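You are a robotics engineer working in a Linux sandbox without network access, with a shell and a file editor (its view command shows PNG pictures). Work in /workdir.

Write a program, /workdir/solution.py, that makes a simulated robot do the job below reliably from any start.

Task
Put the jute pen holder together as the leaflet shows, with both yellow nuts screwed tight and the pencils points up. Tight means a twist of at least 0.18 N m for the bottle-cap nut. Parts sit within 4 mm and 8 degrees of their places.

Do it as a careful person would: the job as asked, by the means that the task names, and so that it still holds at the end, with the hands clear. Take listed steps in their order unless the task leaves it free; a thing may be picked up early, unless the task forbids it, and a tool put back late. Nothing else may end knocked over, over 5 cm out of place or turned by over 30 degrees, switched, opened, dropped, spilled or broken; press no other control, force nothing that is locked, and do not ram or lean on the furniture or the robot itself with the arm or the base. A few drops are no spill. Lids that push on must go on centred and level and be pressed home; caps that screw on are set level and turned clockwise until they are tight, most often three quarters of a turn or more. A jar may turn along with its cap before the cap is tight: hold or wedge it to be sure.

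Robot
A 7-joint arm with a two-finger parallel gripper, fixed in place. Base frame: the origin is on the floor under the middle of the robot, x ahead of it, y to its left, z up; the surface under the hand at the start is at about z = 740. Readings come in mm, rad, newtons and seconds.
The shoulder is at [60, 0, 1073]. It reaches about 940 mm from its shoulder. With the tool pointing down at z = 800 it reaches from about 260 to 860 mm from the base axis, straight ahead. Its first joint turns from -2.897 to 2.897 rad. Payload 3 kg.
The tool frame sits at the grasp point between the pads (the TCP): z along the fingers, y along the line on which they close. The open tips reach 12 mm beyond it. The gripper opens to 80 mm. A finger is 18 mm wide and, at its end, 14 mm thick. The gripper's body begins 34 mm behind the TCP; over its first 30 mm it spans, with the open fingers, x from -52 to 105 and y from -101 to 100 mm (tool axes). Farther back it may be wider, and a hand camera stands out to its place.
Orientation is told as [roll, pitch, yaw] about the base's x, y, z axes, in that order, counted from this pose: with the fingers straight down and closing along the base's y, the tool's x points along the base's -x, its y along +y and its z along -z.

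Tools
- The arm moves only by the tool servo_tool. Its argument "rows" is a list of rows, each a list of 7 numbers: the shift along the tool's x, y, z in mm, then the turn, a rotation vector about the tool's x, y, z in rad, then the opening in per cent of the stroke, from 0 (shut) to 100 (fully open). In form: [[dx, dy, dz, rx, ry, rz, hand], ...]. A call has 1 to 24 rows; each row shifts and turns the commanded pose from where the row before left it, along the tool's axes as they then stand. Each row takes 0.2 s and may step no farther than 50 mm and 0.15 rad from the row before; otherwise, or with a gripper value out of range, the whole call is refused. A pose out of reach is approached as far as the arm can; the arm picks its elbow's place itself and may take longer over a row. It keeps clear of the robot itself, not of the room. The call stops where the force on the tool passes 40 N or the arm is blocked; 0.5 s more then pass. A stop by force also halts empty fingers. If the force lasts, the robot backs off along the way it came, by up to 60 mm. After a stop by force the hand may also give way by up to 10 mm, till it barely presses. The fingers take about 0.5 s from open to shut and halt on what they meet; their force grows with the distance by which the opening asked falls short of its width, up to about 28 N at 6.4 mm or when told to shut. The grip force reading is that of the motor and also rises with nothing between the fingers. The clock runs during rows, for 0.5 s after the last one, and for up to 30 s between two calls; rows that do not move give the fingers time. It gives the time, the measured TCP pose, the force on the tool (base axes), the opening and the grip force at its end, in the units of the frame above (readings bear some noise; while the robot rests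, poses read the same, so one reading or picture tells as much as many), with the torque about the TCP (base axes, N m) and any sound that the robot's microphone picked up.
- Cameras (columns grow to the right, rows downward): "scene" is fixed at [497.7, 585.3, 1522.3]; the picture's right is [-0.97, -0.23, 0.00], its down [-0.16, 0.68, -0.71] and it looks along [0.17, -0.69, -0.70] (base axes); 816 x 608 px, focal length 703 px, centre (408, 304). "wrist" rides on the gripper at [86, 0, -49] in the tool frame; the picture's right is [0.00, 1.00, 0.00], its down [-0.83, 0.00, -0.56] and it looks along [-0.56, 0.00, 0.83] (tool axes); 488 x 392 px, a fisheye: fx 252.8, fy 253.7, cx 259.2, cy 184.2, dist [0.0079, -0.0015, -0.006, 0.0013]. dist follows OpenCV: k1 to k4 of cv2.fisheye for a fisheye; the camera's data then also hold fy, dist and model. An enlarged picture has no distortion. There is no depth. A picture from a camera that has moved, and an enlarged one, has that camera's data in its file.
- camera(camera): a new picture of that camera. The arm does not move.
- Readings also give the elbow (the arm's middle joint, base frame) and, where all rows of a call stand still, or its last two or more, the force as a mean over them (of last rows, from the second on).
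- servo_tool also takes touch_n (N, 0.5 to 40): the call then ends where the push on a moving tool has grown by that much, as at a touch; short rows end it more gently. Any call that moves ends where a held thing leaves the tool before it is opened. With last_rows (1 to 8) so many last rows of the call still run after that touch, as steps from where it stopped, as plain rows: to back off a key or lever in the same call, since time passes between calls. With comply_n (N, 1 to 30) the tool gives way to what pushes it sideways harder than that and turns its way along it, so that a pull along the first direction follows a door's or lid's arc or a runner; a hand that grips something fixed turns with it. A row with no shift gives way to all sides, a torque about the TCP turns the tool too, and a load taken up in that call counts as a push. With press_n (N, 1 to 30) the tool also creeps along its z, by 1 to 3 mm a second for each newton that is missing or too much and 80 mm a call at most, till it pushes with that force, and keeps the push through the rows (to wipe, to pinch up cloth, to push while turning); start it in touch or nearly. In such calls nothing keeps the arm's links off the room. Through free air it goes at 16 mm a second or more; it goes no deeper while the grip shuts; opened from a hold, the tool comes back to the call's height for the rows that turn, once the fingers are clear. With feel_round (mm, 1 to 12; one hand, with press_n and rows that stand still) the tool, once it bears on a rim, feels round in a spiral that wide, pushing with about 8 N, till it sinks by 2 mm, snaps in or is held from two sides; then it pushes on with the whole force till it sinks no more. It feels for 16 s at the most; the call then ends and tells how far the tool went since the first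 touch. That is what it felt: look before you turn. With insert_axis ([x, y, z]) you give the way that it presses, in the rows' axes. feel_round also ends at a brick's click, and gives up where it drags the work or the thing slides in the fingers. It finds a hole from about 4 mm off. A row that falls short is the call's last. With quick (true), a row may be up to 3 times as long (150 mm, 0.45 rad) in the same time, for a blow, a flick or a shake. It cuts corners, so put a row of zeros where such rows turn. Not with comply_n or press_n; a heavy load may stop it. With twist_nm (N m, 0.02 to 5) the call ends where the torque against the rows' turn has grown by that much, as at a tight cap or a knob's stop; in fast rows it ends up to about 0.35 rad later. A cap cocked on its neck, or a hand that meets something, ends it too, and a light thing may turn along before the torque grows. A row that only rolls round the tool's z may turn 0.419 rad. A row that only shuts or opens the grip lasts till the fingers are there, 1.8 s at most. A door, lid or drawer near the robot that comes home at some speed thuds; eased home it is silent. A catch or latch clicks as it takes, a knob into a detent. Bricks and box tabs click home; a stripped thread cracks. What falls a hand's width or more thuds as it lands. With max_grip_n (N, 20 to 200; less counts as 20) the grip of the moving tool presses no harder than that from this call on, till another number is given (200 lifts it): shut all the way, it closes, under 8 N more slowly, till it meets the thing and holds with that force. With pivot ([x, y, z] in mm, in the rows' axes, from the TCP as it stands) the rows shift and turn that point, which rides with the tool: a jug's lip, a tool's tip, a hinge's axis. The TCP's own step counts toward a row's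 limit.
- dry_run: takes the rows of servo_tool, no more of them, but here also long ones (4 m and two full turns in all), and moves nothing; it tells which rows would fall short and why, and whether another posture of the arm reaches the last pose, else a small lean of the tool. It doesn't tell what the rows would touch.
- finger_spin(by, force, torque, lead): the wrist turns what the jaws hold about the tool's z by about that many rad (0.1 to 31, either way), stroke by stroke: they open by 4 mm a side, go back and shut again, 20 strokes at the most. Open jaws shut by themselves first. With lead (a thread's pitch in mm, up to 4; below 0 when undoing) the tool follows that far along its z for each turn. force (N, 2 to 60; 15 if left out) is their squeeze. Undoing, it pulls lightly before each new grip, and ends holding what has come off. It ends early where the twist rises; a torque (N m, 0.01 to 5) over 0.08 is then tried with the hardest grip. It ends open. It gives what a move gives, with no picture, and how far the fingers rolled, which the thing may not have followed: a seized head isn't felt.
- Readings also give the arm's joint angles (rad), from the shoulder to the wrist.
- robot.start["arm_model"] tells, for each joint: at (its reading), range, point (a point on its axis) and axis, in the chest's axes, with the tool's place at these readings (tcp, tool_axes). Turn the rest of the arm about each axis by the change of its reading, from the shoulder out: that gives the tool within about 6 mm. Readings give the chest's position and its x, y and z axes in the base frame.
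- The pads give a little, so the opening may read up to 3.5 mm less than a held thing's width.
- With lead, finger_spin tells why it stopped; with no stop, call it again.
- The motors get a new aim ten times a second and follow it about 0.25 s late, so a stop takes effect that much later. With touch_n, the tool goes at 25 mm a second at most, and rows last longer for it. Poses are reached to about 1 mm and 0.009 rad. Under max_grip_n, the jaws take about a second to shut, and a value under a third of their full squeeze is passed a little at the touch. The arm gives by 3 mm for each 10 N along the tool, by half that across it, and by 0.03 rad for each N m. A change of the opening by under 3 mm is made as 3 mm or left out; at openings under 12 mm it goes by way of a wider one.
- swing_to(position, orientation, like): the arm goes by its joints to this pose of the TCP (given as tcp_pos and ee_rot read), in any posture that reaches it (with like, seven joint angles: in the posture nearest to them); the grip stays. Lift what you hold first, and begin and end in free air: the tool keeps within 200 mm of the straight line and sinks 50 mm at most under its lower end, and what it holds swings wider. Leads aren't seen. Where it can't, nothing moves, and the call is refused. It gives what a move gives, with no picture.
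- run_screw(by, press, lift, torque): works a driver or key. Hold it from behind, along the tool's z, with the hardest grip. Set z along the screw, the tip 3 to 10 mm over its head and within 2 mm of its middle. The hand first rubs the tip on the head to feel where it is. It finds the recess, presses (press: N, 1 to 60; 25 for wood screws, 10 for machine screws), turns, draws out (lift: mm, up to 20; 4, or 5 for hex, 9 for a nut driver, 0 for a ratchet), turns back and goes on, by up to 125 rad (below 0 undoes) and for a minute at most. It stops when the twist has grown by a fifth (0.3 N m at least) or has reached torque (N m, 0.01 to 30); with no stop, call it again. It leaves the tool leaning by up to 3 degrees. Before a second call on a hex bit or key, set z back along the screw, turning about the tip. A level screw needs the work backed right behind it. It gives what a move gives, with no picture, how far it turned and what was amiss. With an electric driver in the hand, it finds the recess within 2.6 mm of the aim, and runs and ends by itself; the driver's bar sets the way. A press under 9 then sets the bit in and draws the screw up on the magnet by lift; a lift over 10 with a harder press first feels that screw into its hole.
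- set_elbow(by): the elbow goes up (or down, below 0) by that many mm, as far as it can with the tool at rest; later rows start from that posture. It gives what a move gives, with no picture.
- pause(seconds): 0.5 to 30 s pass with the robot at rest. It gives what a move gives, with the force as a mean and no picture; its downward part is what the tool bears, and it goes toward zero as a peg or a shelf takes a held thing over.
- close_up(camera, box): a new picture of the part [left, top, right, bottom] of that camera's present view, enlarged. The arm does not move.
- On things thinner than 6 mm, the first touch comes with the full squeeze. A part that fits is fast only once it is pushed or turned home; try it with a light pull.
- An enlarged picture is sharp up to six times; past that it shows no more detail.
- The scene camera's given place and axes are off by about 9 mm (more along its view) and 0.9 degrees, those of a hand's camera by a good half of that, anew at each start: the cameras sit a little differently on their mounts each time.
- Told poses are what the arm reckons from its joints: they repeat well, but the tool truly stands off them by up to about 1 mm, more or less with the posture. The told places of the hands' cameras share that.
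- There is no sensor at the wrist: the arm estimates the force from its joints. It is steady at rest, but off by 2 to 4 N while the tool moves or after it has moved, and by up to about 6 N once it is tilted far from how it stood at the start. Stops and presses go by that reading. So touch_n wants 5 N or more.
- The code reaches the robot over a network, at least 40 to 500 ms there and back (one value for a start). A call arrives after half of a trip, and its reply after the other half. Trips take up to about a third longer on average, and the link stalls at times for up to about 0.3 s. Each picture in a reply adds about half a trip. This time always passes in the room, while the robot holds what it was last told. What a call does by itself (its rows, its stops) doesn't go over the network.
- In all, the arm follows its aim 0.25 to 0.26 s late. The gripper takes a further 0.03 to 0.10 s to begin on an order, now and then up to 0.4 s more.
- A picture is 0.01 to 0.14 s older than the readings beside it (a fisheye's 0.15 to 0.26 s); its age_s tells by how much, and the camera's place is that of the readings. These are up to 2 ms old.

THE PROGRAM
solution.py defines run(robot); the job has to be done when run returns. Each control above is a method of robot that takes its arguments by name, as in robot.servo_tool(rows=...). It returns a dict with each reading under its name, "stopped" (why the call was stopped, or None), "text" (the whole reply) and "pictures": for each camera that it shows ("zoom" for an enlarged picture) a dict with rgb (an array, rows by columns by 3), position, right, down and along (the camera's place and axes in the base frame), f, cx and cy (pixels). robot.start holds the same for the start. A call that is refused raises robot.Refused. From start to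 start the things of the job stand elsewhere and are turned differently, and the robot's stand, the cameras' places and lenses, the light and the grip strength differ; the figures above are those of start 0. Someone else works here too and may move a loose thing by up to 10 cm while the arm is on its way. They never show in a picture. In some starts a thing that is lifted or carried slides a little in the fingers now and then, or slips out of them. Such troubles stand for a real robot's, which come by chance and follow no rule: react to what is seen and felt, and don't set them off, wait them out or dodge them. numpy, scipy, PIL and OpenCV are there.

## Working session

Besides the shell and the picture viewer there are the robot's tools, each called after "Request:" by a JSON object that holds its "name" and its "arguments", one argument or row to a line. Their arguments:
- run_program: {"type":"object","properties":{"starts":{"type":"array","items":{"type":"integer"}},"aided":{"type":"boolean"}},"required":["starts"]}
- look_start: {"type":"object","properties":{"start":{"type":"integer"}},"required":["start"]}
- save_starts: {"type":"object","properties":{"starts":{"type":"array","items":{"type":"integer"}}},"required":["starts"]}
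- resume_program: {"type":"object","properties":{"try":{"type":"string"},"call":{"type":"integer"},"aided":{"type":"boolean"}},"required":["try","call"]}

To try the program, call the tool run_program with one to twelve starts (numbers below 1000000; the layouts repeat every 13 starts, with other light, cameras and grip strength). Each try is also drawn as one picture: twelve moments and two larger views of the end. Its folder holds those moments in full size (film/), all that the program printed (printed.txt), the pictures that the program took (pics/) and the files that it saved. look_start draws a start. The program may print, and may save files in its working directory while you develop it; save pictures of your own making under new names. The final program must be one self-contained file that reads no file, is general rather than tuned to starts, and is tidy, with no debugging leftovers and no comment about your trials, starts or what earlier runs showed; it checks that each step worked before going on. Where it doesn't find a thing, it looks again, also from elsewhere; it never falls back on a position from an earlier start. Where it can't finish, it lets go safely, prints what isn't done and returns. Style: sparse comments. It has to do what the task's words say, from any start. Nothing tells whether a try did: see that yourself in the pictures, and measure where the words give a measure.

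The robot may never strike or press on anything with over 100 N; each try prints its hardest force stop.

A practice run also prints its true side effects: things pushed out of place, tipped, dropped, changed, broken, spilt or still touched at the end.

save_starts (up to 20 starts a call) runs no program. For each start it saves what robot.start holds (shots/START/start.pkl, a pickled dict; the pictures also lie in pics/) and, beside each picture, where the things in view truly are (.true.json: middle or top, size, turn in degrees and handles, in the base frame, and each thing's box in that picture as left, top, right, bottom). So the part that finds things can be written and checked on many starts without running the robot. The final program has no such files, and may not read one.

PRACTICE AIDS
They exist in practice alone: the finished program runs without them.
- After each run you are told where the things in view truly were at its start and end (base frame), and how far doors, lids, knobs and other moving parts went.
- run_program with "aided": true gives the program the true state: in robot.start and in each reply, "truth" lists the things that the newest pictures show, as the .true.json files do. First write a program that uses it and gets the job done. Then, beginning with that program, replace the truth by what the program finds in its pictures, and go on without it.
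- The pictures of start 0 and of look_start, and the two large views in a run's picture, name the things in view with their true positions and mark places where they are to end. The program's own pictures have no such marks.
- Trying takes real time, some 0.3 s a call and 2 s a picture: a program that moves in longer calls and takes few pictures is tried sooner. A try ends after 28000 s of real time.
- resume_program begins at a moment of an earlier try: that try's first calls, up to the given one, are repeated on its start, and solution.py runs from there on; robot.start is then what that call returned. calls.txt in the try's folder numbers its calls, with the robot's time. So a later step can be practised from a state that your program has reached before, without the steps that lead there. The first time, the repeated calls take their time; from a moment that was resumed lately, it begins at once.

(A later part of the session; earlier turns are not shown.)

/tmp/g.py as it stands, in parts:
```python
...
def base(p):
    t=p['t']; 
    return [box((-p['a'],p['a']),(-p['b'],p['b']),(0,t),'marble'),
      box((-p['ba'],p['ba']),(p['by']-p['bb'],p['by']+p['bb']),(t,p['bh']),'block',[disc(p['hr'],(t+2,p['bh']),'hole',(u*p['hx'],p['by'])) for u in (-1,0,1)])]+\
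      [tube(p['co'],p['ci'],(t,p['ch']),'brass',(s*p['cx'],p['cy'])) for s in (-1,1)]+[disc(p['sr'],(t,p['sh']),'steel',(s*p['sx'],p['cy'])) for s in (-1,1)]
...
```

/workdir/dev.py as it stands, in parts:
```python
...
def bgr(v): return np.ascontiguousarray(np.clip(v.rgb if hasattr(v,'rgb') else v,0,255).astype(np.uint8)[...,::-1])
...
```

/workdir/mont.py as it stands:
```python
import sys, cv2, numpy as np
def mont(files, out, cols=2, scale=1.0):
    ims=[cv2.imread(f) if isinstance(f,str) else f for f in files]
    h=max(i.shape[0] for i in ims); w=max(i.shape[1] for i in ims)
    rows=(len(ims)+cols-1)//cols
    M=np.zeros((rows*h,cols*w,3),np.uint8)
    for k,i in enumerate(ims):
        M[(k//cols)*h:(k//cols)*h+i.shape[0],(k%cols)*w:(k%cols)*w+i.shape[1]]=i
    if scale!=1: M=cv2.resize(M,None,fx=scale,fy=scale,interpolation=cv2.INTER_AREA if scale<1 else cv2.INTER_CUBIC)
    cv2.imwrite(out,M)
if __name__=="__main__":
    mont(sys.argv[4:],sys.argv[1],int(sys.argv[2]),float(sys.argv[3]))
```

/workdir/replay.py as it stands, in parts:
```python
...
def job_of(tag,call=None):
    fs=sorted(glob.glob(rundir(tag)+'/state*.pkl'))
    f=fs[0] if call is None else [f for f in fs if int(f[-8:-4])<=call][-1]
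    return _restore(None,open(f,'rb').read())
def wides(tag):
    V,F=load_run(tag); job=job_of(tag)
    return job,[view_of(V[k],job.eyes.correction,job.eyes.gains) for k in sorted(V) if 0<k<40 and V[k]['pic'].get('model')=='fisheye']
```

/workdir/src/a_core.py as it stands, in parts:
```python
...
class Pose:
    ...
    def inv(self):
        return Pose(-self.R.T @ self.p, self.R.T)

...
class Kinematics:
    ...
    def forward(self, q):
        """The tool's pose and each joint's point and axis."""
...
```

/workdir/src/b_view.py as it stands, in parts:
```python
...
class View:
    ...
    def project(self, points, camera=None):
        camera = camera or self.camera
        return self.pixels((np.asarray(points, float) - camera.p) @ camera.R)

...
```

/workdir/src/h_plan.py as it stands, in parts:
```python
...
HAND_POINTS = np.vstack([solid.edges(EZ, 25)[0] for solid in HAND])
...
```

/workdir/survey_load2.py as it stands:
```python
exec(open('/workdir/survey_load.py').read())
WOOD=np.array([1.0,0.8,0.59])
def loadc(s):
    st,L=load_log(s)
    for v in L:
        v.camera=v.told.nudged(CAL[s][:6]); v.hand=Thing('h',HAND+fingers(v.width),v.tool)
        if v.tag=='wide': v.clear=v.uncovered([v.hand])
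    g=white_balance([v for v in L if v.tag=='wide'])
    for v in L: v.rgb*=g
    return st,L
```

```bash
cd /workdir && awk '/STEP fit the reel \[105/{c++} c>=1' runs/018_start7/log.txt | head -90 | cut -c1-250
```

```text
[ 133  214.6] === STEP fit the reel [105.  16.  18.]
[ 133  214.6] STATE reel
[ 133  214.6]   plan STOPOVER c9.6+10.8 w26 at [-5.  0. 32.] tilt 40 pick hd 146 roll -16 op 40 rm 1.1 slack 6
[ 138  227.9]     fit reel           sh 0.86 d [-0.79 -1.15  0.46] deg [-0. -0. -0.] 0.0s
[ 138  227.9]         truth err [1.19 0.11 0.62] tilt 0 mine 0.0
[ 140  232.5]       move ok err [-0.07 -0.34  0.17] mrad [0. 2. 3.] F [-0.4, -0.6, -0.9] touch
[ 141  233.7]       grip (12,) -> 25.2 30.7 F [-1.9, -0.8, 1.8]
[ 143  236.8]   taken width 25.2
[ 143  236.8]   put seat [-131.33 -154.72    0.  ] c0.1 hd -170 op 34 rm 11.4 lift 0
[ 148  244.4]     fit reel           sh 0.33 d [0.   0.05 1.93] deg [0.1 0.  0. ] 0.1s
[ 148  244.4]         truth err [ 0.69 -3.63  1.48] tilt 8 mine 0.2
[ 148  244.4]     fit reel           sh 0.67 d [ 5.83 -0.09  0.84] deg [ 0.4  7.6 -0.1] 0.1s
[ 148  244.4]         truth err [ 1.15  0.14 -0.19] tilt 8 mine 7.4
[ 150  248.7]       move STOP err [-0.2   0.7   5.26] mrad [-1.  0.  0.] F [0.0, 0.1, 8.1] touch
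[ 151  249.4]       move STOP err [ 0.3  -0.5   5.24] mrad [-2.  2. -3.] F [-1.1, -3.8, 1.0] touch
[ 152  250.5]       move STOP err [0.1  0.3  5.12] mrad [ 1. -3.  0.] F [0.6, 1.0, 9.6] touch
[ 153  251.3]       move STOP err [-0.3   0.2   5.23] mrad [0. 0. 2.] F [-2.0, -1.9, 6.7] touch
[ 153  251.3] !!! SETBACK the reel sticks on its way down
[ 154  255.5]       move ok err [ 0.42 -0.02  0.8 ] mrad [ 2. -0. -1.] F [-0.9, -2.9, 0.3] touch
[ 154  255.5] === STEP fit the reel [105.  16.  18.]
[ 154  255.5] STATE reel
[ 154  255.5]   put seat [-148.33 -154.72   13.5 ] c4.4 hd 0 op 34 rm 5.6 lift 4
[ 158  263.5]     fit reel           sh 0.90 d [-0.02  0.05 -0.42] deg [ 0.  0. -0.] 0.1s
[ 158  263.5]         truth err [ 0.5   0.22 -0.06] tilt 90 mine 90.0
[ 160  267.9]       move ok err [-0.4  -0.5   0.34] mrad [0. 0. 0.] F [-0.6, 0.2, 0.9] touch
[ 160  267.9]   lowered foot 17.8 F [-0.6, 0.2, 0.9]
[ 161  269.2]       grip (34,) -> 34.3 0.1 F [-0.6, 0.2, 1.1]
[ 163  271.8] === STEP fit the reel [105.  16.  18.]
[ 163  271.8] STATE reel
[ 163  271.8]   plan c5.9+1.1 w26 at [ 5.  0. 20.] tilt -54 pick hd -180 roll 0 op 40 rm 4.9 slack 216
[ 168  281.3]     fit reel           sh 0.71 d [ 0.53 -2.83 -0.36] deg [-0.   0.  -1.1] 0.1s
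[ 168  281.3]         truth err [ 1.14  0.22 -0.71] tilt 90 mine 90.0
[ 168  281.3]     fit reel           sh 0.06 d [-5.75 -9.47 -0.06] deg [ 0. -0. -3.] 0.0s
[ 168  281.3]         truth err [-1.25  7.02 -0.4 ] tilt 90 mine 90.0
[ 168  281.3]     fit reel           sh 0.71 d [ 4.41 10.6  -0.35] deg [-0.   0.  -1.1] 0.0s
[ 168  281.3]         truth err [ 1.13  0.19 -0.7 ] tilt 90 mine 90.0
[ 168  281.3]     fit reel           sh 0.77 d [ 0.53 -2.86 -0.33] deg [-0.  0. -1.] 0.0s
[ 168  281.3]         truth err [ 1.17  0.28 -0.68] tilt 90 mine 90.0
[ 168  281.3]     fit reel           sh 0.06 d [-5.64 -9.39 -0.06] deg [ 0.  -0.  -3.5] 0.0s
[ 168  281.3]         truth err [-1.1   7.19 -0.41] tilt 90 mine 90.0
[ 168  281.3]     fit reel           sh 0.75 d [ 4.42 10.56 -0.32] deg [-0.  0. -1.] 0.1s
[ 168  281.3]         truth err [ 1.17  0.25 -0.67] tilt 90 mine 90.0
[ 168  281.3] === STEP fit the reel [105.  16.  18.]
[ 168  281.3] STATE reel
[ 168  281.3]   plan c5.9+3.5 w26 at [ 5.  0. 20.] tilt -54 pick hd -1 roll 10 op 40 rm 4.7 slack 14
[ 170  287.1]   stopped: the arm was blocked; the commanded pose is now the measured one F [-0.4, -0.6, -3.4] T [-0.1, 0.0, -0.07]
[ 172  289.8]   stopped: stopped in row 3: the arm was blocked (hand on something outside); the commanded pose is now the measured one F [0.1, -0.9, -0.9] T [-0.04, 0.14, 0.08]
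[ 172  289.8]       move STOP err [-1.1  -9.19 26.59] mrad [ 31.  -7. -27.] F [0.1, -0.9, -0.9] 
[ 172  289.8] !!! SETBACK the way was blocked
[ 172  289.8] === STEP fit the reel [105.  16.  18.]
[ 172  289.8] STATE reel
[ 172  289.8]   plan c5.9+3.5 w26 at [ 5.  0. 20.] tilt -54 pick hd -1 roll 10 op 40 rm 4.7 slack 14
[ 173  292.4]   stopped: stopped in row 4: the arm was blocked (hand on something outside); the commanded pose is now the measured one F [0.5, -0.4, -2.4] T [-0.04, 0.14, -0.03]
[ 173  292.4]       move STOP err [  0.3  -13.59   4.89] mrad [ 7. -5. -6.] F [0.5, -0.4, -2.4] 
[ 173  292.4] !!! SETBACK the way was blocked
[ 173  292.4] === STEP fit the reel [105.  16.  18.]
[ 173  292.4] STATE reel
[ 173  292.4]   plan c5.9+3.5 w26 at [ 5.  0. 20.] tilt -54 pick hd -1 roll 10 op 40 rm 4.7 slack 14
[ 174  294.8]   stopped: stopped in row 3: the arm was blocked; the commanded pose is now the measured one F [1.0, 0.8, -2.1] T [-0.18, 0.03, -0.01]
[ 174  294.8]       move STOP err [ -0.8  -14.69   1.19] mrad [ 4. -1. -0.] F [1.0, 0.8, -2.1] 
[ 174  294.8] !!! SETBACK the way was blocked
[ 174  294.8] === STEP fit the reel [105.  16.  18.]
[ 174  294.8] STATE reel
[ 174  294.8]   plan c5.9+3.5 w26 at [ 5.  0. 20.] tilt -54 pick hd -1 roll 10 op 40 rm 4.7 slack 14
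[ 175  297.3]   stopped: stopped in row 3: the arm was blocked (hand on something outside); the commanded pose is now the measured one F [-0.8, 0.2, -0.8] T [-0.15, -0.02, 0.18]
[ 175  297.3]       move STOP err [ -0.4  -14.69  -0.21] mrad [ 4. -1. -0.] F [-0.8, 0.2, -0.8] 
[ 175  297.3] !!! SETBACK the way was blocked
[ 175  297.3] === STEP fit the reel [105.  16.  18.]
[ 175  297.3] STATE reel
[ 175  297.3]   plan c5.9+3.5 w26 at [ 5.  0. 20.] tilt -54 pick hd -1 roll 10 op 40 rm 4.7 slack 14
[ 176  299.8]   stopped: stopped in row 3: the arm was blocked (hand on something outside); the commanded pose is now the measured one F [1.1, -0.9, -2.6] T [-0.07, 0.22, -0.05]
[ 176  299.8]       move STOP err [ -0.4  -14.19  -0.11] mrad [ 4. -1. -0.] F [1.1, -0.9, -2.6] 
[ 176  299.8] !!! SETBACK the way was blocked
[ 176  299.8] === STEP fit the reel [105.  16.  18.]
[ 176  299.8] STATE reel
[ 176  299.8]   plan c5.9+3.5 w26 at [ 5.  0. 20.] tilt -54 pick hd -1 roll 10 op 40 rm 4.7 slack 14
[ 177  302.3]   stopped: stopped in row 3: the arm was blocked (hand on something outside); the commanded pose is now the measured one F [1.0, 1.3, -2.0] T [-0.17, 0.17, -0.04]
[ 177  302.3]       move STOP err [ -0.2  -13.79  -0.11] mrad [ 4. -1. -0.] F [1.0, 1.3, -2.0] 
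[ 177  302.3] !!! SETBACK the way was blocked
[ 177  302.3] === STEP fit the reel [105.  16.  18.]
[ 177  302.3] STATE reel
[ 177  302.3]   plan c5.9+3.5 w26 at [ 5.  0. 20.] tilt -54 pick hd -1 roll 10 op 40 rm 4.7 slack 14
[ 178  303.9]   stopped: stopped in row 3: the arm was blocked; the commanded pose is now the measured one F [0.1, -1.5, -0.5] T [0.09, -0.09, 0.04]
[ 178  303.9]       move STOP err [-0.7  -2.69  0.59] mrad [ 4. -1. -0.] F [0.1, -1.5, -0.5] 
[ 178  303.9] !!! SETBACK the way was blocked
[ 178  303.9]       ~~~~~~~~~~~^^^^^
  File "solution.py", line 2146, in _experiment
    def _experiment(job): job.assemble(); job.stand_back()
                          ~~~~~~~~~~~~^^
  File "solution.py", line 1979, in assemble
```

```bash
cd /workdir && grep -A1 "stock table" runs/018_start2/log.txt | cut -c1-700; awk '/STEP fit the reel/{c++} c>=1' runs/018_start2/log.txt | grep -v "    fit " | head -50 | cut -c1-250
```

```text
[  28   32.3] stock table 740.0 clutter 1810 wall -420.0 corr [ 1.72  3.12  4.73 -0.11  1.92  1.7 ]
[  28   32.3]     base [609.9 289.6]; yoke [726.8 244.6]; tall can [610.3 501.8]; short can [367.2 406.9]
[  53   74.4] stock table 739.45 clutter 1265 wall -420.0 corr [ 1.76  2.33  5.37 -5.88 -0.74 -2.31]
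[  53   74.4]     base [611.8 290. ]; yoke [729.3 244.6]; tall can [611.3 502.8]; short can [368.2 406.3]; orange divider [709.8 452.9]; blue divider [753.2 449.1]; red pencil [687.2  44.2]; yellow pencil [721.5  40.5]; blue pencil [649.6  47.1]; red bangle [523.7 -23.3]; red bangle [535.2  75.9]; green bangle [404.   95.7]; green bangle [406.5  -7.1]; nut [476.8 209.3]; nut [461.1 309. ]; reel [590.1 582.9]; reel [ 598.6 -260.7]
[ 109  180.3] === STEP fit the reel [-105.   16.   18.]
[ 109  180.3] STATE reel
[ 109  180.3]   plan c5.1+0.4 w26 at [ 0.  0. 32.] tilt -10 pick hd -9 roll 0 op 40 rm 25.0 slack 196
[ 113  215.4]   SEARCH reel [ 598.56 -260.71  756.4 ]
[ 118  221.6]     candidates reel [(np.float64(0.83), [594.0, -264.0, 756.0]), (np.float64(0.74), [598.0, -215.0, 756.0]), (np.float64(0.72), [602.0, -166.0, 756.0]), (np.float64(0.56), [649.0, 1.0, 753.0]), (np.float64(0.55), [706.0, 14.0, 753.0])]
[ 130  237.0]     candidates reel [(np.float64(0.77), [597.0, -263.0, 756.0]), (np.float64(0.66), [605.0, -166.0, 756.0]), (np.float64(0.66), [598.0, -215.0, 756.0]), (np.float64(0.65), [597.0, -190.0, 753.0]), (np.float64(0.51), [595.0, -243.0, 753.
[ 134  243.3]     candidates reel [(np.float64(0.73), [597.0, -263.0, 756.0]), (np.float64(0.64), [598.0, -214.0, 756.0]), (np.float64(0.57), [598.0, -189.0, 753.0]), (np.float64(0.56), [602.0, -165.0, 756.0]), (np.float64(0.53), [595.0, -243.0, 753.
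[ 142  255.3]     candidates reel [(np.float64(0.49), [604.0, -107.0, 756.0]), (np.float64(0.49), [598.0, -110.0, 753.0]), (np.float64(0.38), [654.0, 33.0, 753.0]), (np.float64(0.22), [731.0, 206.0, 753.0]), (np.float64(0.18), [714.0, 201.0, 756.0])]
[ 150  268.2]     candidates reel [(np.float64(0.38), [665.0, 15.0, 753.0]), (np.float64(0.26), [755.0, 530.0, 756.0]), (np.float64(0.21), [691.0, 15.0, 753.0]), (np.float64(0.18), [736.0, 222.0, 753.0]), (np.float64(0.12), [713.0, 220.0, 756.0])]
[ 152  272.9]     candidates reel [(np.float64(0.37), [755.0, 530.0, 756.0]), (np.float64(0.15), [713.0, 219.0, 756.0]), (np.float64(0.11), [732.0, 215.0, 753.0]), (np.float64(0.03), [750.0, 429.0, 753.0]), (np.float64(0.01), [700.0, 214.0, 753.0])]
[ 156  278.6]     candidates reel [(np.float64(0.31), [757.0, 528.0, 756.0]), (np.float64(0.2), [707.0, 224.0, 756.0]), (np.float64(0.08), [729.0, 467.0, 753.0]), (np.float64(-0.05), [718.0, 432.0, 756.0]), (np.float64(-0.06), [758.0, 532.0, 753.0])]
[ 156  278.6] !!! SETBACK the reel is not to be found
[ 156  278.6] === STEP fit the reel [-105.   16.   18.]
[ 156  278.6] STATE reel
[ 156  278.6]   SEARCH reel [ 598.56 -260.71  756.4 ]
[ 160  285.6]     candidates reel [(np.float64(0.79), [594.0, -265.0, 756.0]), (np.float64(0.74), [598.0, -215.0, 756.0]), (np.float64(0.7), [712.0, 57.0, 753.0]), (np.float64(0.63), [659.0, -8.0, 756.0]), (np.float64(0.61), [648.0, 6.0, 753.0])]
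[ 172  304.4]     candidates reel [(np.float64(0.71), [597.0, -265.0, 756.0]), (np.float64(0.69), [601.0, -215.0, 756.0]), (np.float64(0.66), [605.0, -166.0, 756.0]), (np.float64(0.63), [598.0, -189.0, 753.0]), (np.float64(0.53), [595.0, -244.0, 753.
[ 180  315.8]     candidates reel [(np.float64(0.71), [597.0, -263.0, 756.0]), (np.float64(0.67), [598.0, -215.0, 756.0]), (np.float64(0.56), [598.0, -189.0, 753.0]), (np.float64(0.55), [602.0, -166.0, 756.0]), (np.float64(0.55), [595.0, -243.0, 753.
[ 188  327.7]     candidates reel [(np.float64(0.49), [600.0, -109.0, 753.0]), (np.float64(0.49), [604.0, -107.0, 756.0]), (np.float64(0.4), [653.0, 32.0, 753.0]), (np.float64(0.25), [732.0, 208.0, 753.0]), (np.float64(0.19), [725.0, 198.0, 756.0])]
[ 196  340.6]     candidates reel [(np.float64(0.4), [665.0, 15.0, 753.0]), (np.float64(0.19), [756.0, 531.0, 756.0]), (np.float64(0.19), [734.0, 207.0, 753.0]), (np.float64(0.16), [713.0, 222.0, 756.0]), (np.float64(0.11), [707.0, 187.0, 753.0])]
[ 198  345.2]     candidates reel [(np.float64(0.33), [756.0, 530.0, 756.0]), (np.float64(0.16), [713.0, 220.0, 756.0]), (np.float64(0.12), [732.0, 217.0, 753.0]), (np.float64(-0.04), [725.0, 429.0, 756.0]), (np.float64(-0.05), [755.0, 464.0, 753.0])
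[ 202  350.7]     candidates reel [(np.float64(0.26), [757.0, 528.0, 756.0]), (np.float64(0.19), [712.0, 220.0, 756.0]), (np.float64(0.17), [729.0, 458.0, 753.0]), (np.float64(0.12), [706.0, 276.0, 756.0]), (np.float64(0.03), [701.0, 238.0, 753.0])]
[ 202  350.7] !!! SETBACK the reel is not to be found
[ 202  350.7] === STEP fit the reel [-105.   16.   18.]
[ 202  350.7] STATE reel
[ 202  350.7]   SEARCH reel [ 598.56 -260.71  756.4 ]
[ 206  357.5]     candidates reel [(np.float64(0.83), [594.0, -264.0, 756.0]), (np.float64(0.77), [598.0, -219.0, 756.0]), (np.float64(0.72), [602.0, -166.0, 756.0]), (np.float64(0.65), [648.0, 7.0, 753.0]), (np.float64(0.61), [598.0, -188.0, 753.0])
[ 210  363.0]   traced False
[ 210  363.0] === STEP fit the reel [-105.   16.   18.]
[ 210  363.0] STATE reel
[ 210  363.0]   plan c2.1+0.1 w26 at [ 0.  0. 26.] tilt -10 pick hd 91 roll -0 op 40 rm 25.0 slack 220
[ 212  378.2]   SEARCH reel [ 559.44 -213.26  756.39]
[ 217  384.1]     candidates reel [(np.float64(0.83), [593.0, -266.0, 756.0]), (np.float64(0.76), [597.0, -214.0, 756.0]), (np.float64(0.73), [598.0, -190.0, 753.0]), (np.float64(0.66), [657.0, 0.0, 756.0]), (np.float64(0.53), [652.0, 45.0, 753.0])]
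[ 229  400.3]     candidates reel [(np.float64(0.7), [597.0, -268.0, 756.0]), (np.float64(0.67), [598.0, -190.0, 753.0]), (np.float64(0.66), [597.0, -215.0, 756.0]), (np.float64(0.66), [602.0, -166.0, 756.0]), (np.float64(0.48), [669.0, 54.0, 753.0])
[ 233  406.5]     candidates reel [(np.float64(0.67), [593.0, -266.0, 756.0]), (np.float64(0.66), [597.0, -214.0, 756.0]), (np.float64(0.61), [601.0, -166.0, 756.0]), (np.float64(0.52), [598.0, -244.0, 753.0]), (np.float64(0.5), [600.0, -110.0, 753.0
[ 241  418.5]     candidates reel [(np.float64(0.54), [601.0, -110.0, 753.0]), (np.float64(0.52), [605.0, -107.0, 756.0]), (np.float64(0.22), [732.0, 210.0, 753.0]), (np.float64(0.19), [738.0, 272.0, 753.0]), (np.float64(0.18), [724.0, 199.0, 756.0])
[ 249  431.5]     candidates reel [(np.float64(0.37), [665.0, 14.0, 753.0]), (np.float64(0.24), [668.0, 58.0, 753.0]), (np.float64(0.22), [756.0, 530.0, 756.0]), (np.float64(0.19), [713.0, 220.0, 756.0]), (np.float64(0.11), [743.0, 222.0, 753.0])]
[ 251  436.1]     candidates reel [(np.float64(0.41), [756.0, 530.0, 756.0]), (np.float64(0.18), [714.0, 225.0, 756.0]), (np.float64(0.12), [732.0, 216.0, 753.0]), (np.float64(-0.01), [743.0, 427.0, 753.0]), (np.float64(-0.07), [726.0, 428.0, 756.0])
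[ 255  441.9]     candidates reel [(np.float64(0.37), [757.0, 528.0, 756.0]), (np.float64(0.22), [713.0, 225.0, 756.0]), (np.float64(0.13), [715.0, 246.0, 753.0]), (np.float64(0.12), [711.0, 277.0, 756.0]), (np.float64(0.03), [758.0, 532.0, 753.0])]
[ 255  441.9] !!! SETBACK the reel is not to be found
[ 255  441.9] === STEP fit the reel [-105.   16.   18.]
[ 255  441.9] STATE reel
[ 255  441.9]   SEARCH reel [ 559.44 -213.26  756.39]
[ 259  448.9]     candidates reel [(np.float64(0.82), [593.0, -265.0, 756.0]), (np.float64(0.74), [597.0, -217.0, 756.0]), (np.float64(0.7), [602.0, -165.0, 756.0]), (np.float64(0.69), [598.0, -190.0, 753.0]), (np.float64(0.66), [648.0, 11.0, 753.0])
[ 271  465.4]     candidates reel [(np.float64(0.69), [595.0, -266.0, 756.0]), (np.float64(0.67), [598.0, -190.0, 753.0]), (np.float64(0.67), [598.0, -215.0, 756.0]), (np.float64(0.63), [602.0, -166.0, 756.0]), (np.float64(0.55), [591.0, -242.0, 753.
[ 279  477.2]     candidates reel [(np.float64(0.7), [593.0, -261.0, 756.0]), (np.float64(0.66), [597.0, -214.0, 756.0]), (np.float64(0.61), [601.0, -165.0, 756.0]), (np.float64(0.59), [598.0, -190.0, 753.0]), (np.float64(0.54), [596.0, -244.0, 753.0
[ 283  483.9]     candidates reel [(np.float64(0.54), [601.0, -111.0, 753.0]), (np.float64(0.52), [604.0, -107.0, 756.0]), (np.float64(0.36), [655.0, 30.0, 753.0]), (np.float64(0.3), [732.0, 208.0, 753.0]), (np.float64(0.18), [726.0, 198.0, 756.0])]
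[ 291  496.9]     candidates reel [(np.float64(0.36), [665.0, 15.0, 753.0]), (np.float64(0.27), [667.0, 57.0, 753.0]), (np.float64(0.26), [737.0, 223.0, 753.0]), (np.float64(0.26), [656.0, 37.0, 756.0]), (np.float64(0.25), [756.0, 530.0, 756.0])]
[ 293  501.6]     candidates reel [(np.float64(0.33), [756.0, 530.0, 756.0]), (np.float64(0.16), [713.0, 219.0, 756.0]), (np.float64(0.1), [733.0, 223.0, 753.0]), (np.float64(0.03), [696.0, 214.0, 753.0]), (np.float64(0.03), [751.0, 431.0, 753.0])]
[ 297  508.7]     candidates reel [(np.float64(0.31), [757.0, 528.0, 756.0]), (np.float64(0.29), [707.0, 225.0, 756.0]), (np.float64(0.17), [729.0, 219.0, 753.0]), (np.float64(0.12), [701.0, 236.0, 753.0]), (np.float64(0.07), [708.0, 280.0, 756.0])]
```

View /workdir/runs/018_start7/film.png

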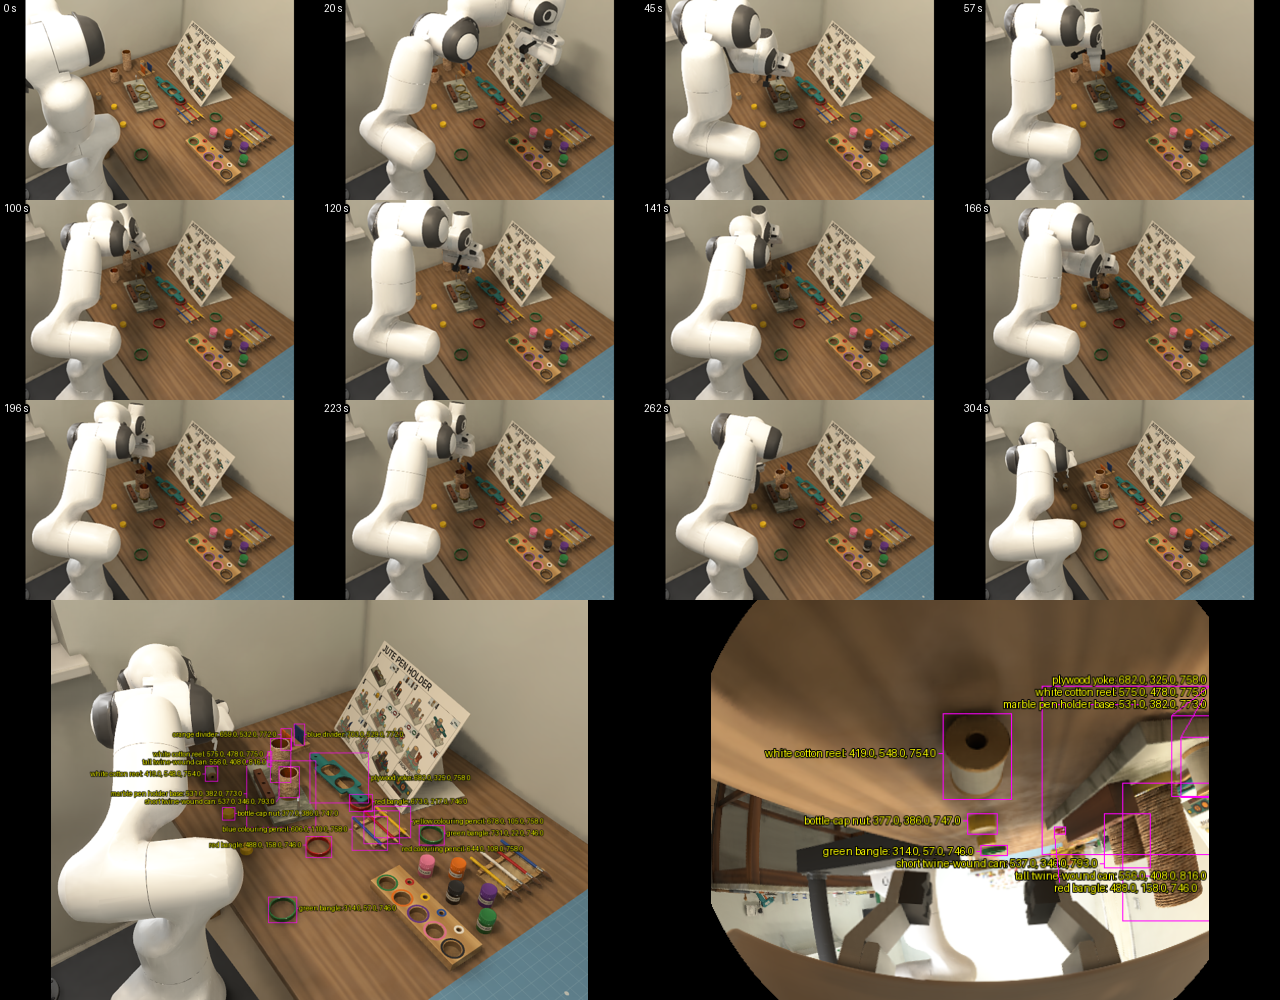

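```bash
cd /workdir && cat replay.py; sed -n '166,176p' runs/018_start7/calls.txt | cut -c1-420; ls runs/018_start7 | tr '\n' ' ' | cut -c1-900; ls runs/018_start7/film runs/018_start7/pics | tr '\n' ' ' | cut -c1-1200; grep "stock table" runs/018_start*/log.txt | cut -c1-110
```

```text
exec(open('/workdir/dev.py').read())
import time,re
_z=open('/workdir/src/z_dev.py').read()
exec(_z[_z.index('def _rich'):_z.index('def _stock')]); import pickle as _pk
def rundir(tag): return sorted(glob.glob('/workdir/runs/'+tag+'*'))[-1]
def load_run(tag):
    V,F=pickle.load(open(rundir(tag)+'/fits.pkl','rb')); return V,F
def view_of(d,corr=None,gains=None):
    pic=dict(d['pic']); pic['rgb']=cv2.imdecode(np.frombuffer(d['jpg'],np.uint8),1)
    v=View(pic); v.rgb*=d['gains'] if gains is None else gains; v.tool=Pose(*d['tool']); v.width=d['width']; v.hand=Thing('hand',HAND+fingers(v.width),v.tool)
    v.camera=v.told.nudged(d['corr'] if corr is None else corr)
    if v.dist is not None: v.clear=v.uncovered([v.hand])
    return v
def job_of(tag,call=None):
    fs=sorted(glob.glob(rundir(tag)+'/state*.pkl'))
    f=fs[0] if call is None else [f for f in fs if int(f[-8:-4])<=call][-1]
    return _restore(None,open(f,'rb').read())
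def wides(tag):
    V,F=load_run(tag); job=job_of(tag)
    return job,[view_of(V[k],job.eyes.correction,job.eyes.gains) for k in sorted(V) if 0<k<40 and V[k]['pic'].get('model')=='fisheye']
166 280.0 s servo_tool
167 281.3 s servo_tool
168 281.5 s close_up
169 283.5 s servo_tool
170 287.1 s swing_to
171 287.9 s servo_tool
172 289.8 s servo_tool
173 292.4 s servo_tool
174 294.8 s servo_tool
175 297.3 s servo_tool
176 299.8 s servo_tool
calls.txt f0051.jpg f0055.jpg f0059.jpg f0069.jpg f0071.jpg f0075.jpg f0080.jpg f0085.jpg f0095.jpg f0097.jpg f0101.jpg f0106.jpg f0111.jpg f0121.jpg f0123.jpg f0127.jpg f0133.jpg f0138.jpg f0148.jpg f0158.jpg f0168.jpg film film.png fits.pkl log.txt pics printed.txt solution.py state0055.pkl state0080.pkl state0106.pkl state0133.pkl state0154.pkl state0163.pkl state0168.pkl state0172.pkl state0173.pkl state0174.pkl state0175.pkl state0176.pkl state0177.pkl 
runs/018_start7/film: 00_0s.png 01_20s.png 02_45s.png 03_57s.png 04_100s.png 05_120s.png 06_141s.png 07_166s.png 08_196s.png 09_223s.png 10_262s.png 11_304s.png  runs/018_start7/pics: 000_scene.json 000_scene.png 000_wrist.json 000_wrist.png 005_wrist.json 005_wrist.png 007_wrist.json 007_wrist.png 010_wrist.json 010_wrist.png 012_wrist.json 012_wrist.png 015_wrist.json 015_wrist.png 019_wrist.json 019_wrist.png 022_zoom.json 022_zoom.png 023_zoom.json 023_zoom.png 025_zoom.json 025_zoom.png 026_zoom.json 026_zoom.png 031_zoom.json 031_zoom.png 032_zoom.json 032_zoom.png 037_zoom.json 037_zoom.png 038_zoom.json 038_zoom.png 043_zoom.json 043_zoom.png 044_zoom.json 044_zoom.png 049_zoom.json 049_zoom.png 050_zoom.json 050_zoom.png 055_zoom.json 055_zoom.png 056_zoom.json 056_zoom.png 061_zoom.json 061_zoom.png 066_zoom.json 066_zoom.png 071_zoom.json 071_zoom.png 083_zoom.json 083_zoom.png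 085_zoom.json 085_zoom.png 090_zoom.json 090_zoom.png 096_zoom.json 096_zoom.png 102_zoom.json 102_zoom.png 114_zoom.json 114_zoom.png 116_zoom.json 116_zoom.png 120_zoom.json 120_zoom.png 126_zoom.json 126_zoom.png 132_zoom.json 132_zoom.png 144_zoom.json 144_zoom.png 146_zoom.json 146_zoom.png 1
runs/018_start1/log.txt:[  28   28.6] stock table 740.0 clutter 2341 wall -420.0 corr [-7.91 -1.1   4.46  0.65
runs/018_start1/log.txt:[  53   68.2] stock table 740.25 clutter 1434 wall -416.0 corr [-7.01 -0.37  3.7   9.5
runs/018_start12/log.txt:[  24   28.9] stock table 740.0 clutter 1660 wall -416.0 corr [-0.11  0.8   2.66  0.3
runs/018_start12/log.txt:[  49   70.2] stock table 739.48 clutter 1382 wall -416.0 corr [ 0.42  0.55  2.7  -2.
runs/018_start2/log.txt:[  28   32.3] stock table 740.0 clutter 1810 wall -420.0 corr [ 1.72  3.12  4.73 -0.11
runs/018_start2/log.txt:[  53   74.4] stock table 739.45 clutter 1265 wall -420.0 corr [ 1.76  2.33  5.37 -5.8
runs/018_start4/log.txt:[  22   26.7] stock table 740.0 clutter 4605 wall -420.0 corr [ 4.02  0.07  6.19  0.64
runs/018_start4/log.txt:[  47   66.5] stock table 739.56 clutter 3462 wall -416.0 corr [ 3.    0.8   5.44 11.1
runs/018_start5/log.txt:[  22   25.8] stock table 740.0 clutter 3559 wall -416.0 corr [ -2.94   1.   -11.09  -
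runs/018_start5/log.txt:[  47   63.7] stock table 740.29 clutter 3423 wall -416.0 corr [ -1.96   0.83 -11.32  
runs/018_start7/log.txt:[  22   27.8] stock table 740.0 clutter 1732 wall -420.0 corr [-1.3  -1.52 -5.18  0.48
runs/018_start7/log.txt:[  47   68.5] stock table 740.16 clutter 1323 wall -416.0 corr [-1.49 -1.25 -5.13  3.7
```

```bash
cd /workdir && cat dev.py | head -60; cat > x1.py <<'P'
exec(open('replay.py').read())
for c in (168,172,174,177):
    job=job_of('018_start7',c); a=job.arm; F=job.scout.frame.inv()
    pose,pts,ax=a.kin.forward(a.joints)
    print(c,'q',a.joints,'tcp',F(a.pose.p),'z',F.R@a.pose.R[:,2],'x',F.R@a.pose.R[:,0]); print(F(pts)[3:]); h=F(a.pose(HAND_POINTS)); print('hand',h.min(0),h.max(0))
print(job.world.walls[0].solids[0].pose.p, job.world.walls[0].solids[0].half, F(a.kin.shoulder), F(job.world.base.pose.p))
P
python x1.py
```

```text
import pickle, sys, glob, json
sys.path.insert(0,'/workdir')
from mont import mont
for f in sorted(glob.glob('/workdir/src/[a-x]_*.py')): exec(compile(open(f).read(),f,'exec'))
def bgr(v): return np.ascontiguousarray(np.clip(v.rgb if hasattr(v,'rgb') else v,0,255).astype(np.uint8)[...,::-1])
def start(s): return pickle.load(open(f'/workdir/shots/{s}/start.pkl','rb'))
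def mount_of(st): return reading_pose(st).inv()*View(st['pictures']['wrist']).told
np.set_printoptions(precision=3,suppress=True,linewidth=170)
def draw(view,camera,thing,others=(),im=None,step=2.0):
    im=bgr(view) if im is None else im
    o=Outline(view,camera,thing,others,step)
    if len(o.uv):
        o.scan(1.0,14); o.match(np.zeros(len(o.uv)),0.4)
        for uv,w,of,s in zip(o.uv,o.weight,o.offset,o.scale):
            ok=w>0.12 and abs(of/s)<np.hypot(.4,.8/s)
            cv2.circle(im,(int(round(uv[0]*16)),int(round(uv[1]*16))),20,(255,80,0) if ok else (255,0,255),-1,cv2.LINE_AA,4)
    return im
from scipy.optimize import least_squares
def shapes(sol): return [s for solid in sol if solid.paint for s in (solid,*solid.holes)]
def dimfit(items,p0,sig,reaches=(3,1.5,1,0.7),step=1.5):
    """items: (view, f(p)->(camera,thing,others))"""
    keys=[k for k in p0 if sig.get(k,sig.get('*',0))>0]; p=dict(p0); S=np.array([sig.get(k,sig.get('*')) for k in keys]); x0=np.array([p0[k] for k in keys],float); x=x0.copy()
    def P(x): return {**p0,**dict(zip(keys,x))}
    for reach in reaches:
        J=[];r=[];w=[]
        for v,f in items:
            c,t,oth=f(P(x)); o=Outline(v,c,t,oth,step)
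            if not len(o.uv): continue
            o.scan(reach,14); o.match(np.zeros(len(o.uv)),reach*.5)
            sh=shapes(t.solids); U=np.zeros_like(o.points)
            for i,s in enumerate(sh): m=o.shape==i; U[m]=s.pose.inv()(o.points[m])/s.half
            cols=[]
            for d in np.eye(len(x))*1e-4:
                c2,t2,_=f(P(x+d)); Q=np.zeros_like(U)
                for i,s in enumerate(shapes(t2.solids)): m=o.shape==i; Q[m]=s.pose(U[m]*s.half)
                cols.append(((v.project(t2.pose(Q),c2)-o.uv)*o.normal).sum(1)/1e-4/o.scale)
            J.append(np.column_stack(cols)); r.append(o.offset/o.scale); w.append(o.weight)
        J=np.vstack(J); r=np.concatenate(r); w=np.concatenate(w); d=np.zeros(len(x))
        for n in (reach*.6,reach*.4,reach*.3,reach*.3,reach*.3):
            e=r-J@d; W=w/(1+(e/n)**2)**2/(2*n)**2
            d=np.linalg.solve((J.T*W)@J+np.diag(S**-2.),J.T@(W*r)-(x-x0)/S**2)
        x=x+d; e=r-J@d
    print('n',len(r),'med err',np.median(np.abs(e[w>.12])),'inl',np.mean((w>.12)&(np.abs(e)<.4)))
    return P(x)
def show(p): print({k:round(float(v),4 if abs(v)<.1 else 2) for k,v in p.items()})
168 q [ 0.469  0.77   0.642  2.068  0.74  -0.243 -1.23 ] tcp [-203.127 -280.827   73.445] z [-0.574  0.12  -0.81 ] x [ 0.79  -0.177 -0.587]
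[[ 186.533 -396.649  513.676]
 [ -78.763 -391.528  224.09 ]
 [ -78.763 -391.528  224.09 ]
 [-145.599 -292.451  154.021]]
hand [-218.952 -396.511   57.553] [ -66.089 -183.603  241.556]
172 q [ 1.072  0.988  0.009  1.103 -0.239  1.628 -3.192] tcp [-203.345 -288.158  102.545] z [ 0.579 -0.012 -0.816] x [-0.773  0.31  -0.553]
[[  84.286 -472.493  437.854]
 [-256.512 -317.955  318.509]
 [-256.512 -317.955  318.509]
 [-261.328 -287.85   183.367]]
hand [-341.212 -395.52    89.968] [-184.633 -181.414  271.192]
174 q [ 1.068  1.03   0.017  1.098 -0.265  1.613 -3.203] tcp [-197.877 -287.496   77.145] z [ 0.601  0.001 -0.799] x [-0.766  0.287 -0.575]
[[  80.782 -470.219  424.782]
 [-256.175 -318.498  291.705]
 [-256.175 -318.498  291.705]
 [-258.01  -288.057  156.565]]
hand [-338.794 -396.089   61.81 ] [-182.752 -181.919  243.944]
177 q [ 1.058  1.038  0.033  1.086 -0.278  1.62  -3.199] tcp [-198.814 -286.957   75.845] z [ 0.601  0.001 -0.799] x [-0.766  0.287 -0.575]
[[  80.9   -468.263  422.3  ]
 [-257.006 -317.278  290.806]
 [-257.006 -317.278  290.806]
 [-258.742 -287.203  155.582]]
hand [-339.731 -395.549   60.51 ] [-183.689 -181.38   242.644]
[-416.  -50.  300.] [ 20. 550. 300.] [ 365.312 -601.622  332.845] [ -46.684 -155.749    0.   ]
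```

View /workdir/runs/018_start7/film/11_304s.png

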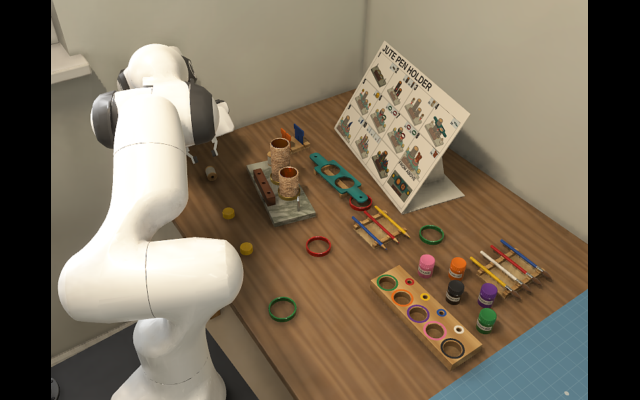

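```bash
cd /workdir && cat ims.py; cat t_det.py | head -50; ls -la runs/00[78]*/fits.pkl | head -20; ls runs/007_start13; cat > x1.py <<'P'
exec(open('replay.py').read())
job,vs=wides('018_start2')
ims=[]
for v in vs:
    im=bgr(v)
    for p,c in (((758,528,774),(255,0,255)),((591,583,774),(0,255,0)),((598,-261,774),(0,0,255))):
        uv=v.project(np.array([p],float))[0]; cv2.circle(im,(int(uv[0]),int(uv[1])),16,c,1)
    ims.append(im)
cv2.imwrite('v/a.png',np.vstack([np.hstack(ims[:3]),np.hstack(ims[3:6])]))
P
python x1.py
```

```text
import sys,glob,cv2
sys.path.insert(0,'/workdir')
from mont import mont
d=glob.glob('/workdir/runs/'+sys.argv[1]+'*')[-1]; n=int(sys.argv[2]); k=float(sys.argv[3])
fs=[]
for a in sys.argv[4:]:
    if '-' in a:
        lo,hi=map(int,a.split('-')); fs+=[f for f in sorted(glob.glob(d+'/f[0-9]*.jpg')) if lo<=int(f[-8:-4])<=hi]
    elif a[0]=='p': fs+=glob.glob(d+f'/pics/{int(a[1:]):03d}_*.png')
    else: fs.append(d+f'/f{int(a):04d}.jpg')
mont([cv2.resize(cv2.imread(f),(488,488)) for f in fs],'/workdir/v/a.png',n,k)
exec(open('/workdir/survey_load2.py').read())
import time
LY=Pose((-67.5,0,18),rot(EY*90*DEG))
K=[('yoke',Pose((0,0,16)),np.arange(0,180,6),1),('base',Pose(),np.arange(0,360,8),1),('tall can',Pose(),[0],1),('short can',Pose(),[0],1),
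 ('orange divider',Pose((0,0,4)),np.arange(0,180,12),1),('blue divider',Pose((0,0,4)),np.arange(0,180,12),1),
 *[(c+' pencil',LY,np.arange(0,360,4),1) for c in ('red','yellow','blue')],('red bangle',Pose(),[0],2),('green bangle',Pose(),[0],2),('nut',Pose(),[0],2),('reel',Pose(),[0],2)]
for s in map(int,sys.argv[1:]):
    st,L=loadc(s); P=true_parts(s); W=[v for v in L if v.tag=='wide']
    Y=[p for p in P if p.kind=='yoke'][0].pose
    ch=Chart(W,740,Y((0,-120,0)),560); print('start',s)
    for kind,rest,yaws,n in K:
        t=time.time(); f=ch.find(part(kind,rest),np.array(yaws)*DEG,n+2); t=time.time()-t
        o=[]
        for sc,pose in f:
            c=lambda p:p((0,0,60 if 'pencil' in kind else 0))
            d=min(np.linalg.norm(c(p.pose)-c(pose)) for p in P if p.kind==kind)
            th=part(kind,pose); Z=Pose(R=pose.R.T)
            pl=lambda x:pose.turned(x[2],c(pose)).moved((x[0],x[1],0))
            x,sh=fit([Sight(v,th,lambda x,v=v:(v.camera,pl(x)),[v.hand]) for v in W],[6,6,.1],None,(5,3))
            o.append(f"{sc:.2f}/{sh:.2f}({'ok %.0f'%d if d<22 else 'X %.0f,%.0f'%tuple(Y.inv()(pose.p)[:2])})")
        print(f'  {kind:15s} {t:.1f}s',*o)
        for sc,pose in f[:n]: ch.explain(part(kind,pose))
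calls.txt
film.png
log.pkl
printed.txt
solution.pyls: cannot access 'runs/00[78]*/fits.pkl': No such file or directory
```

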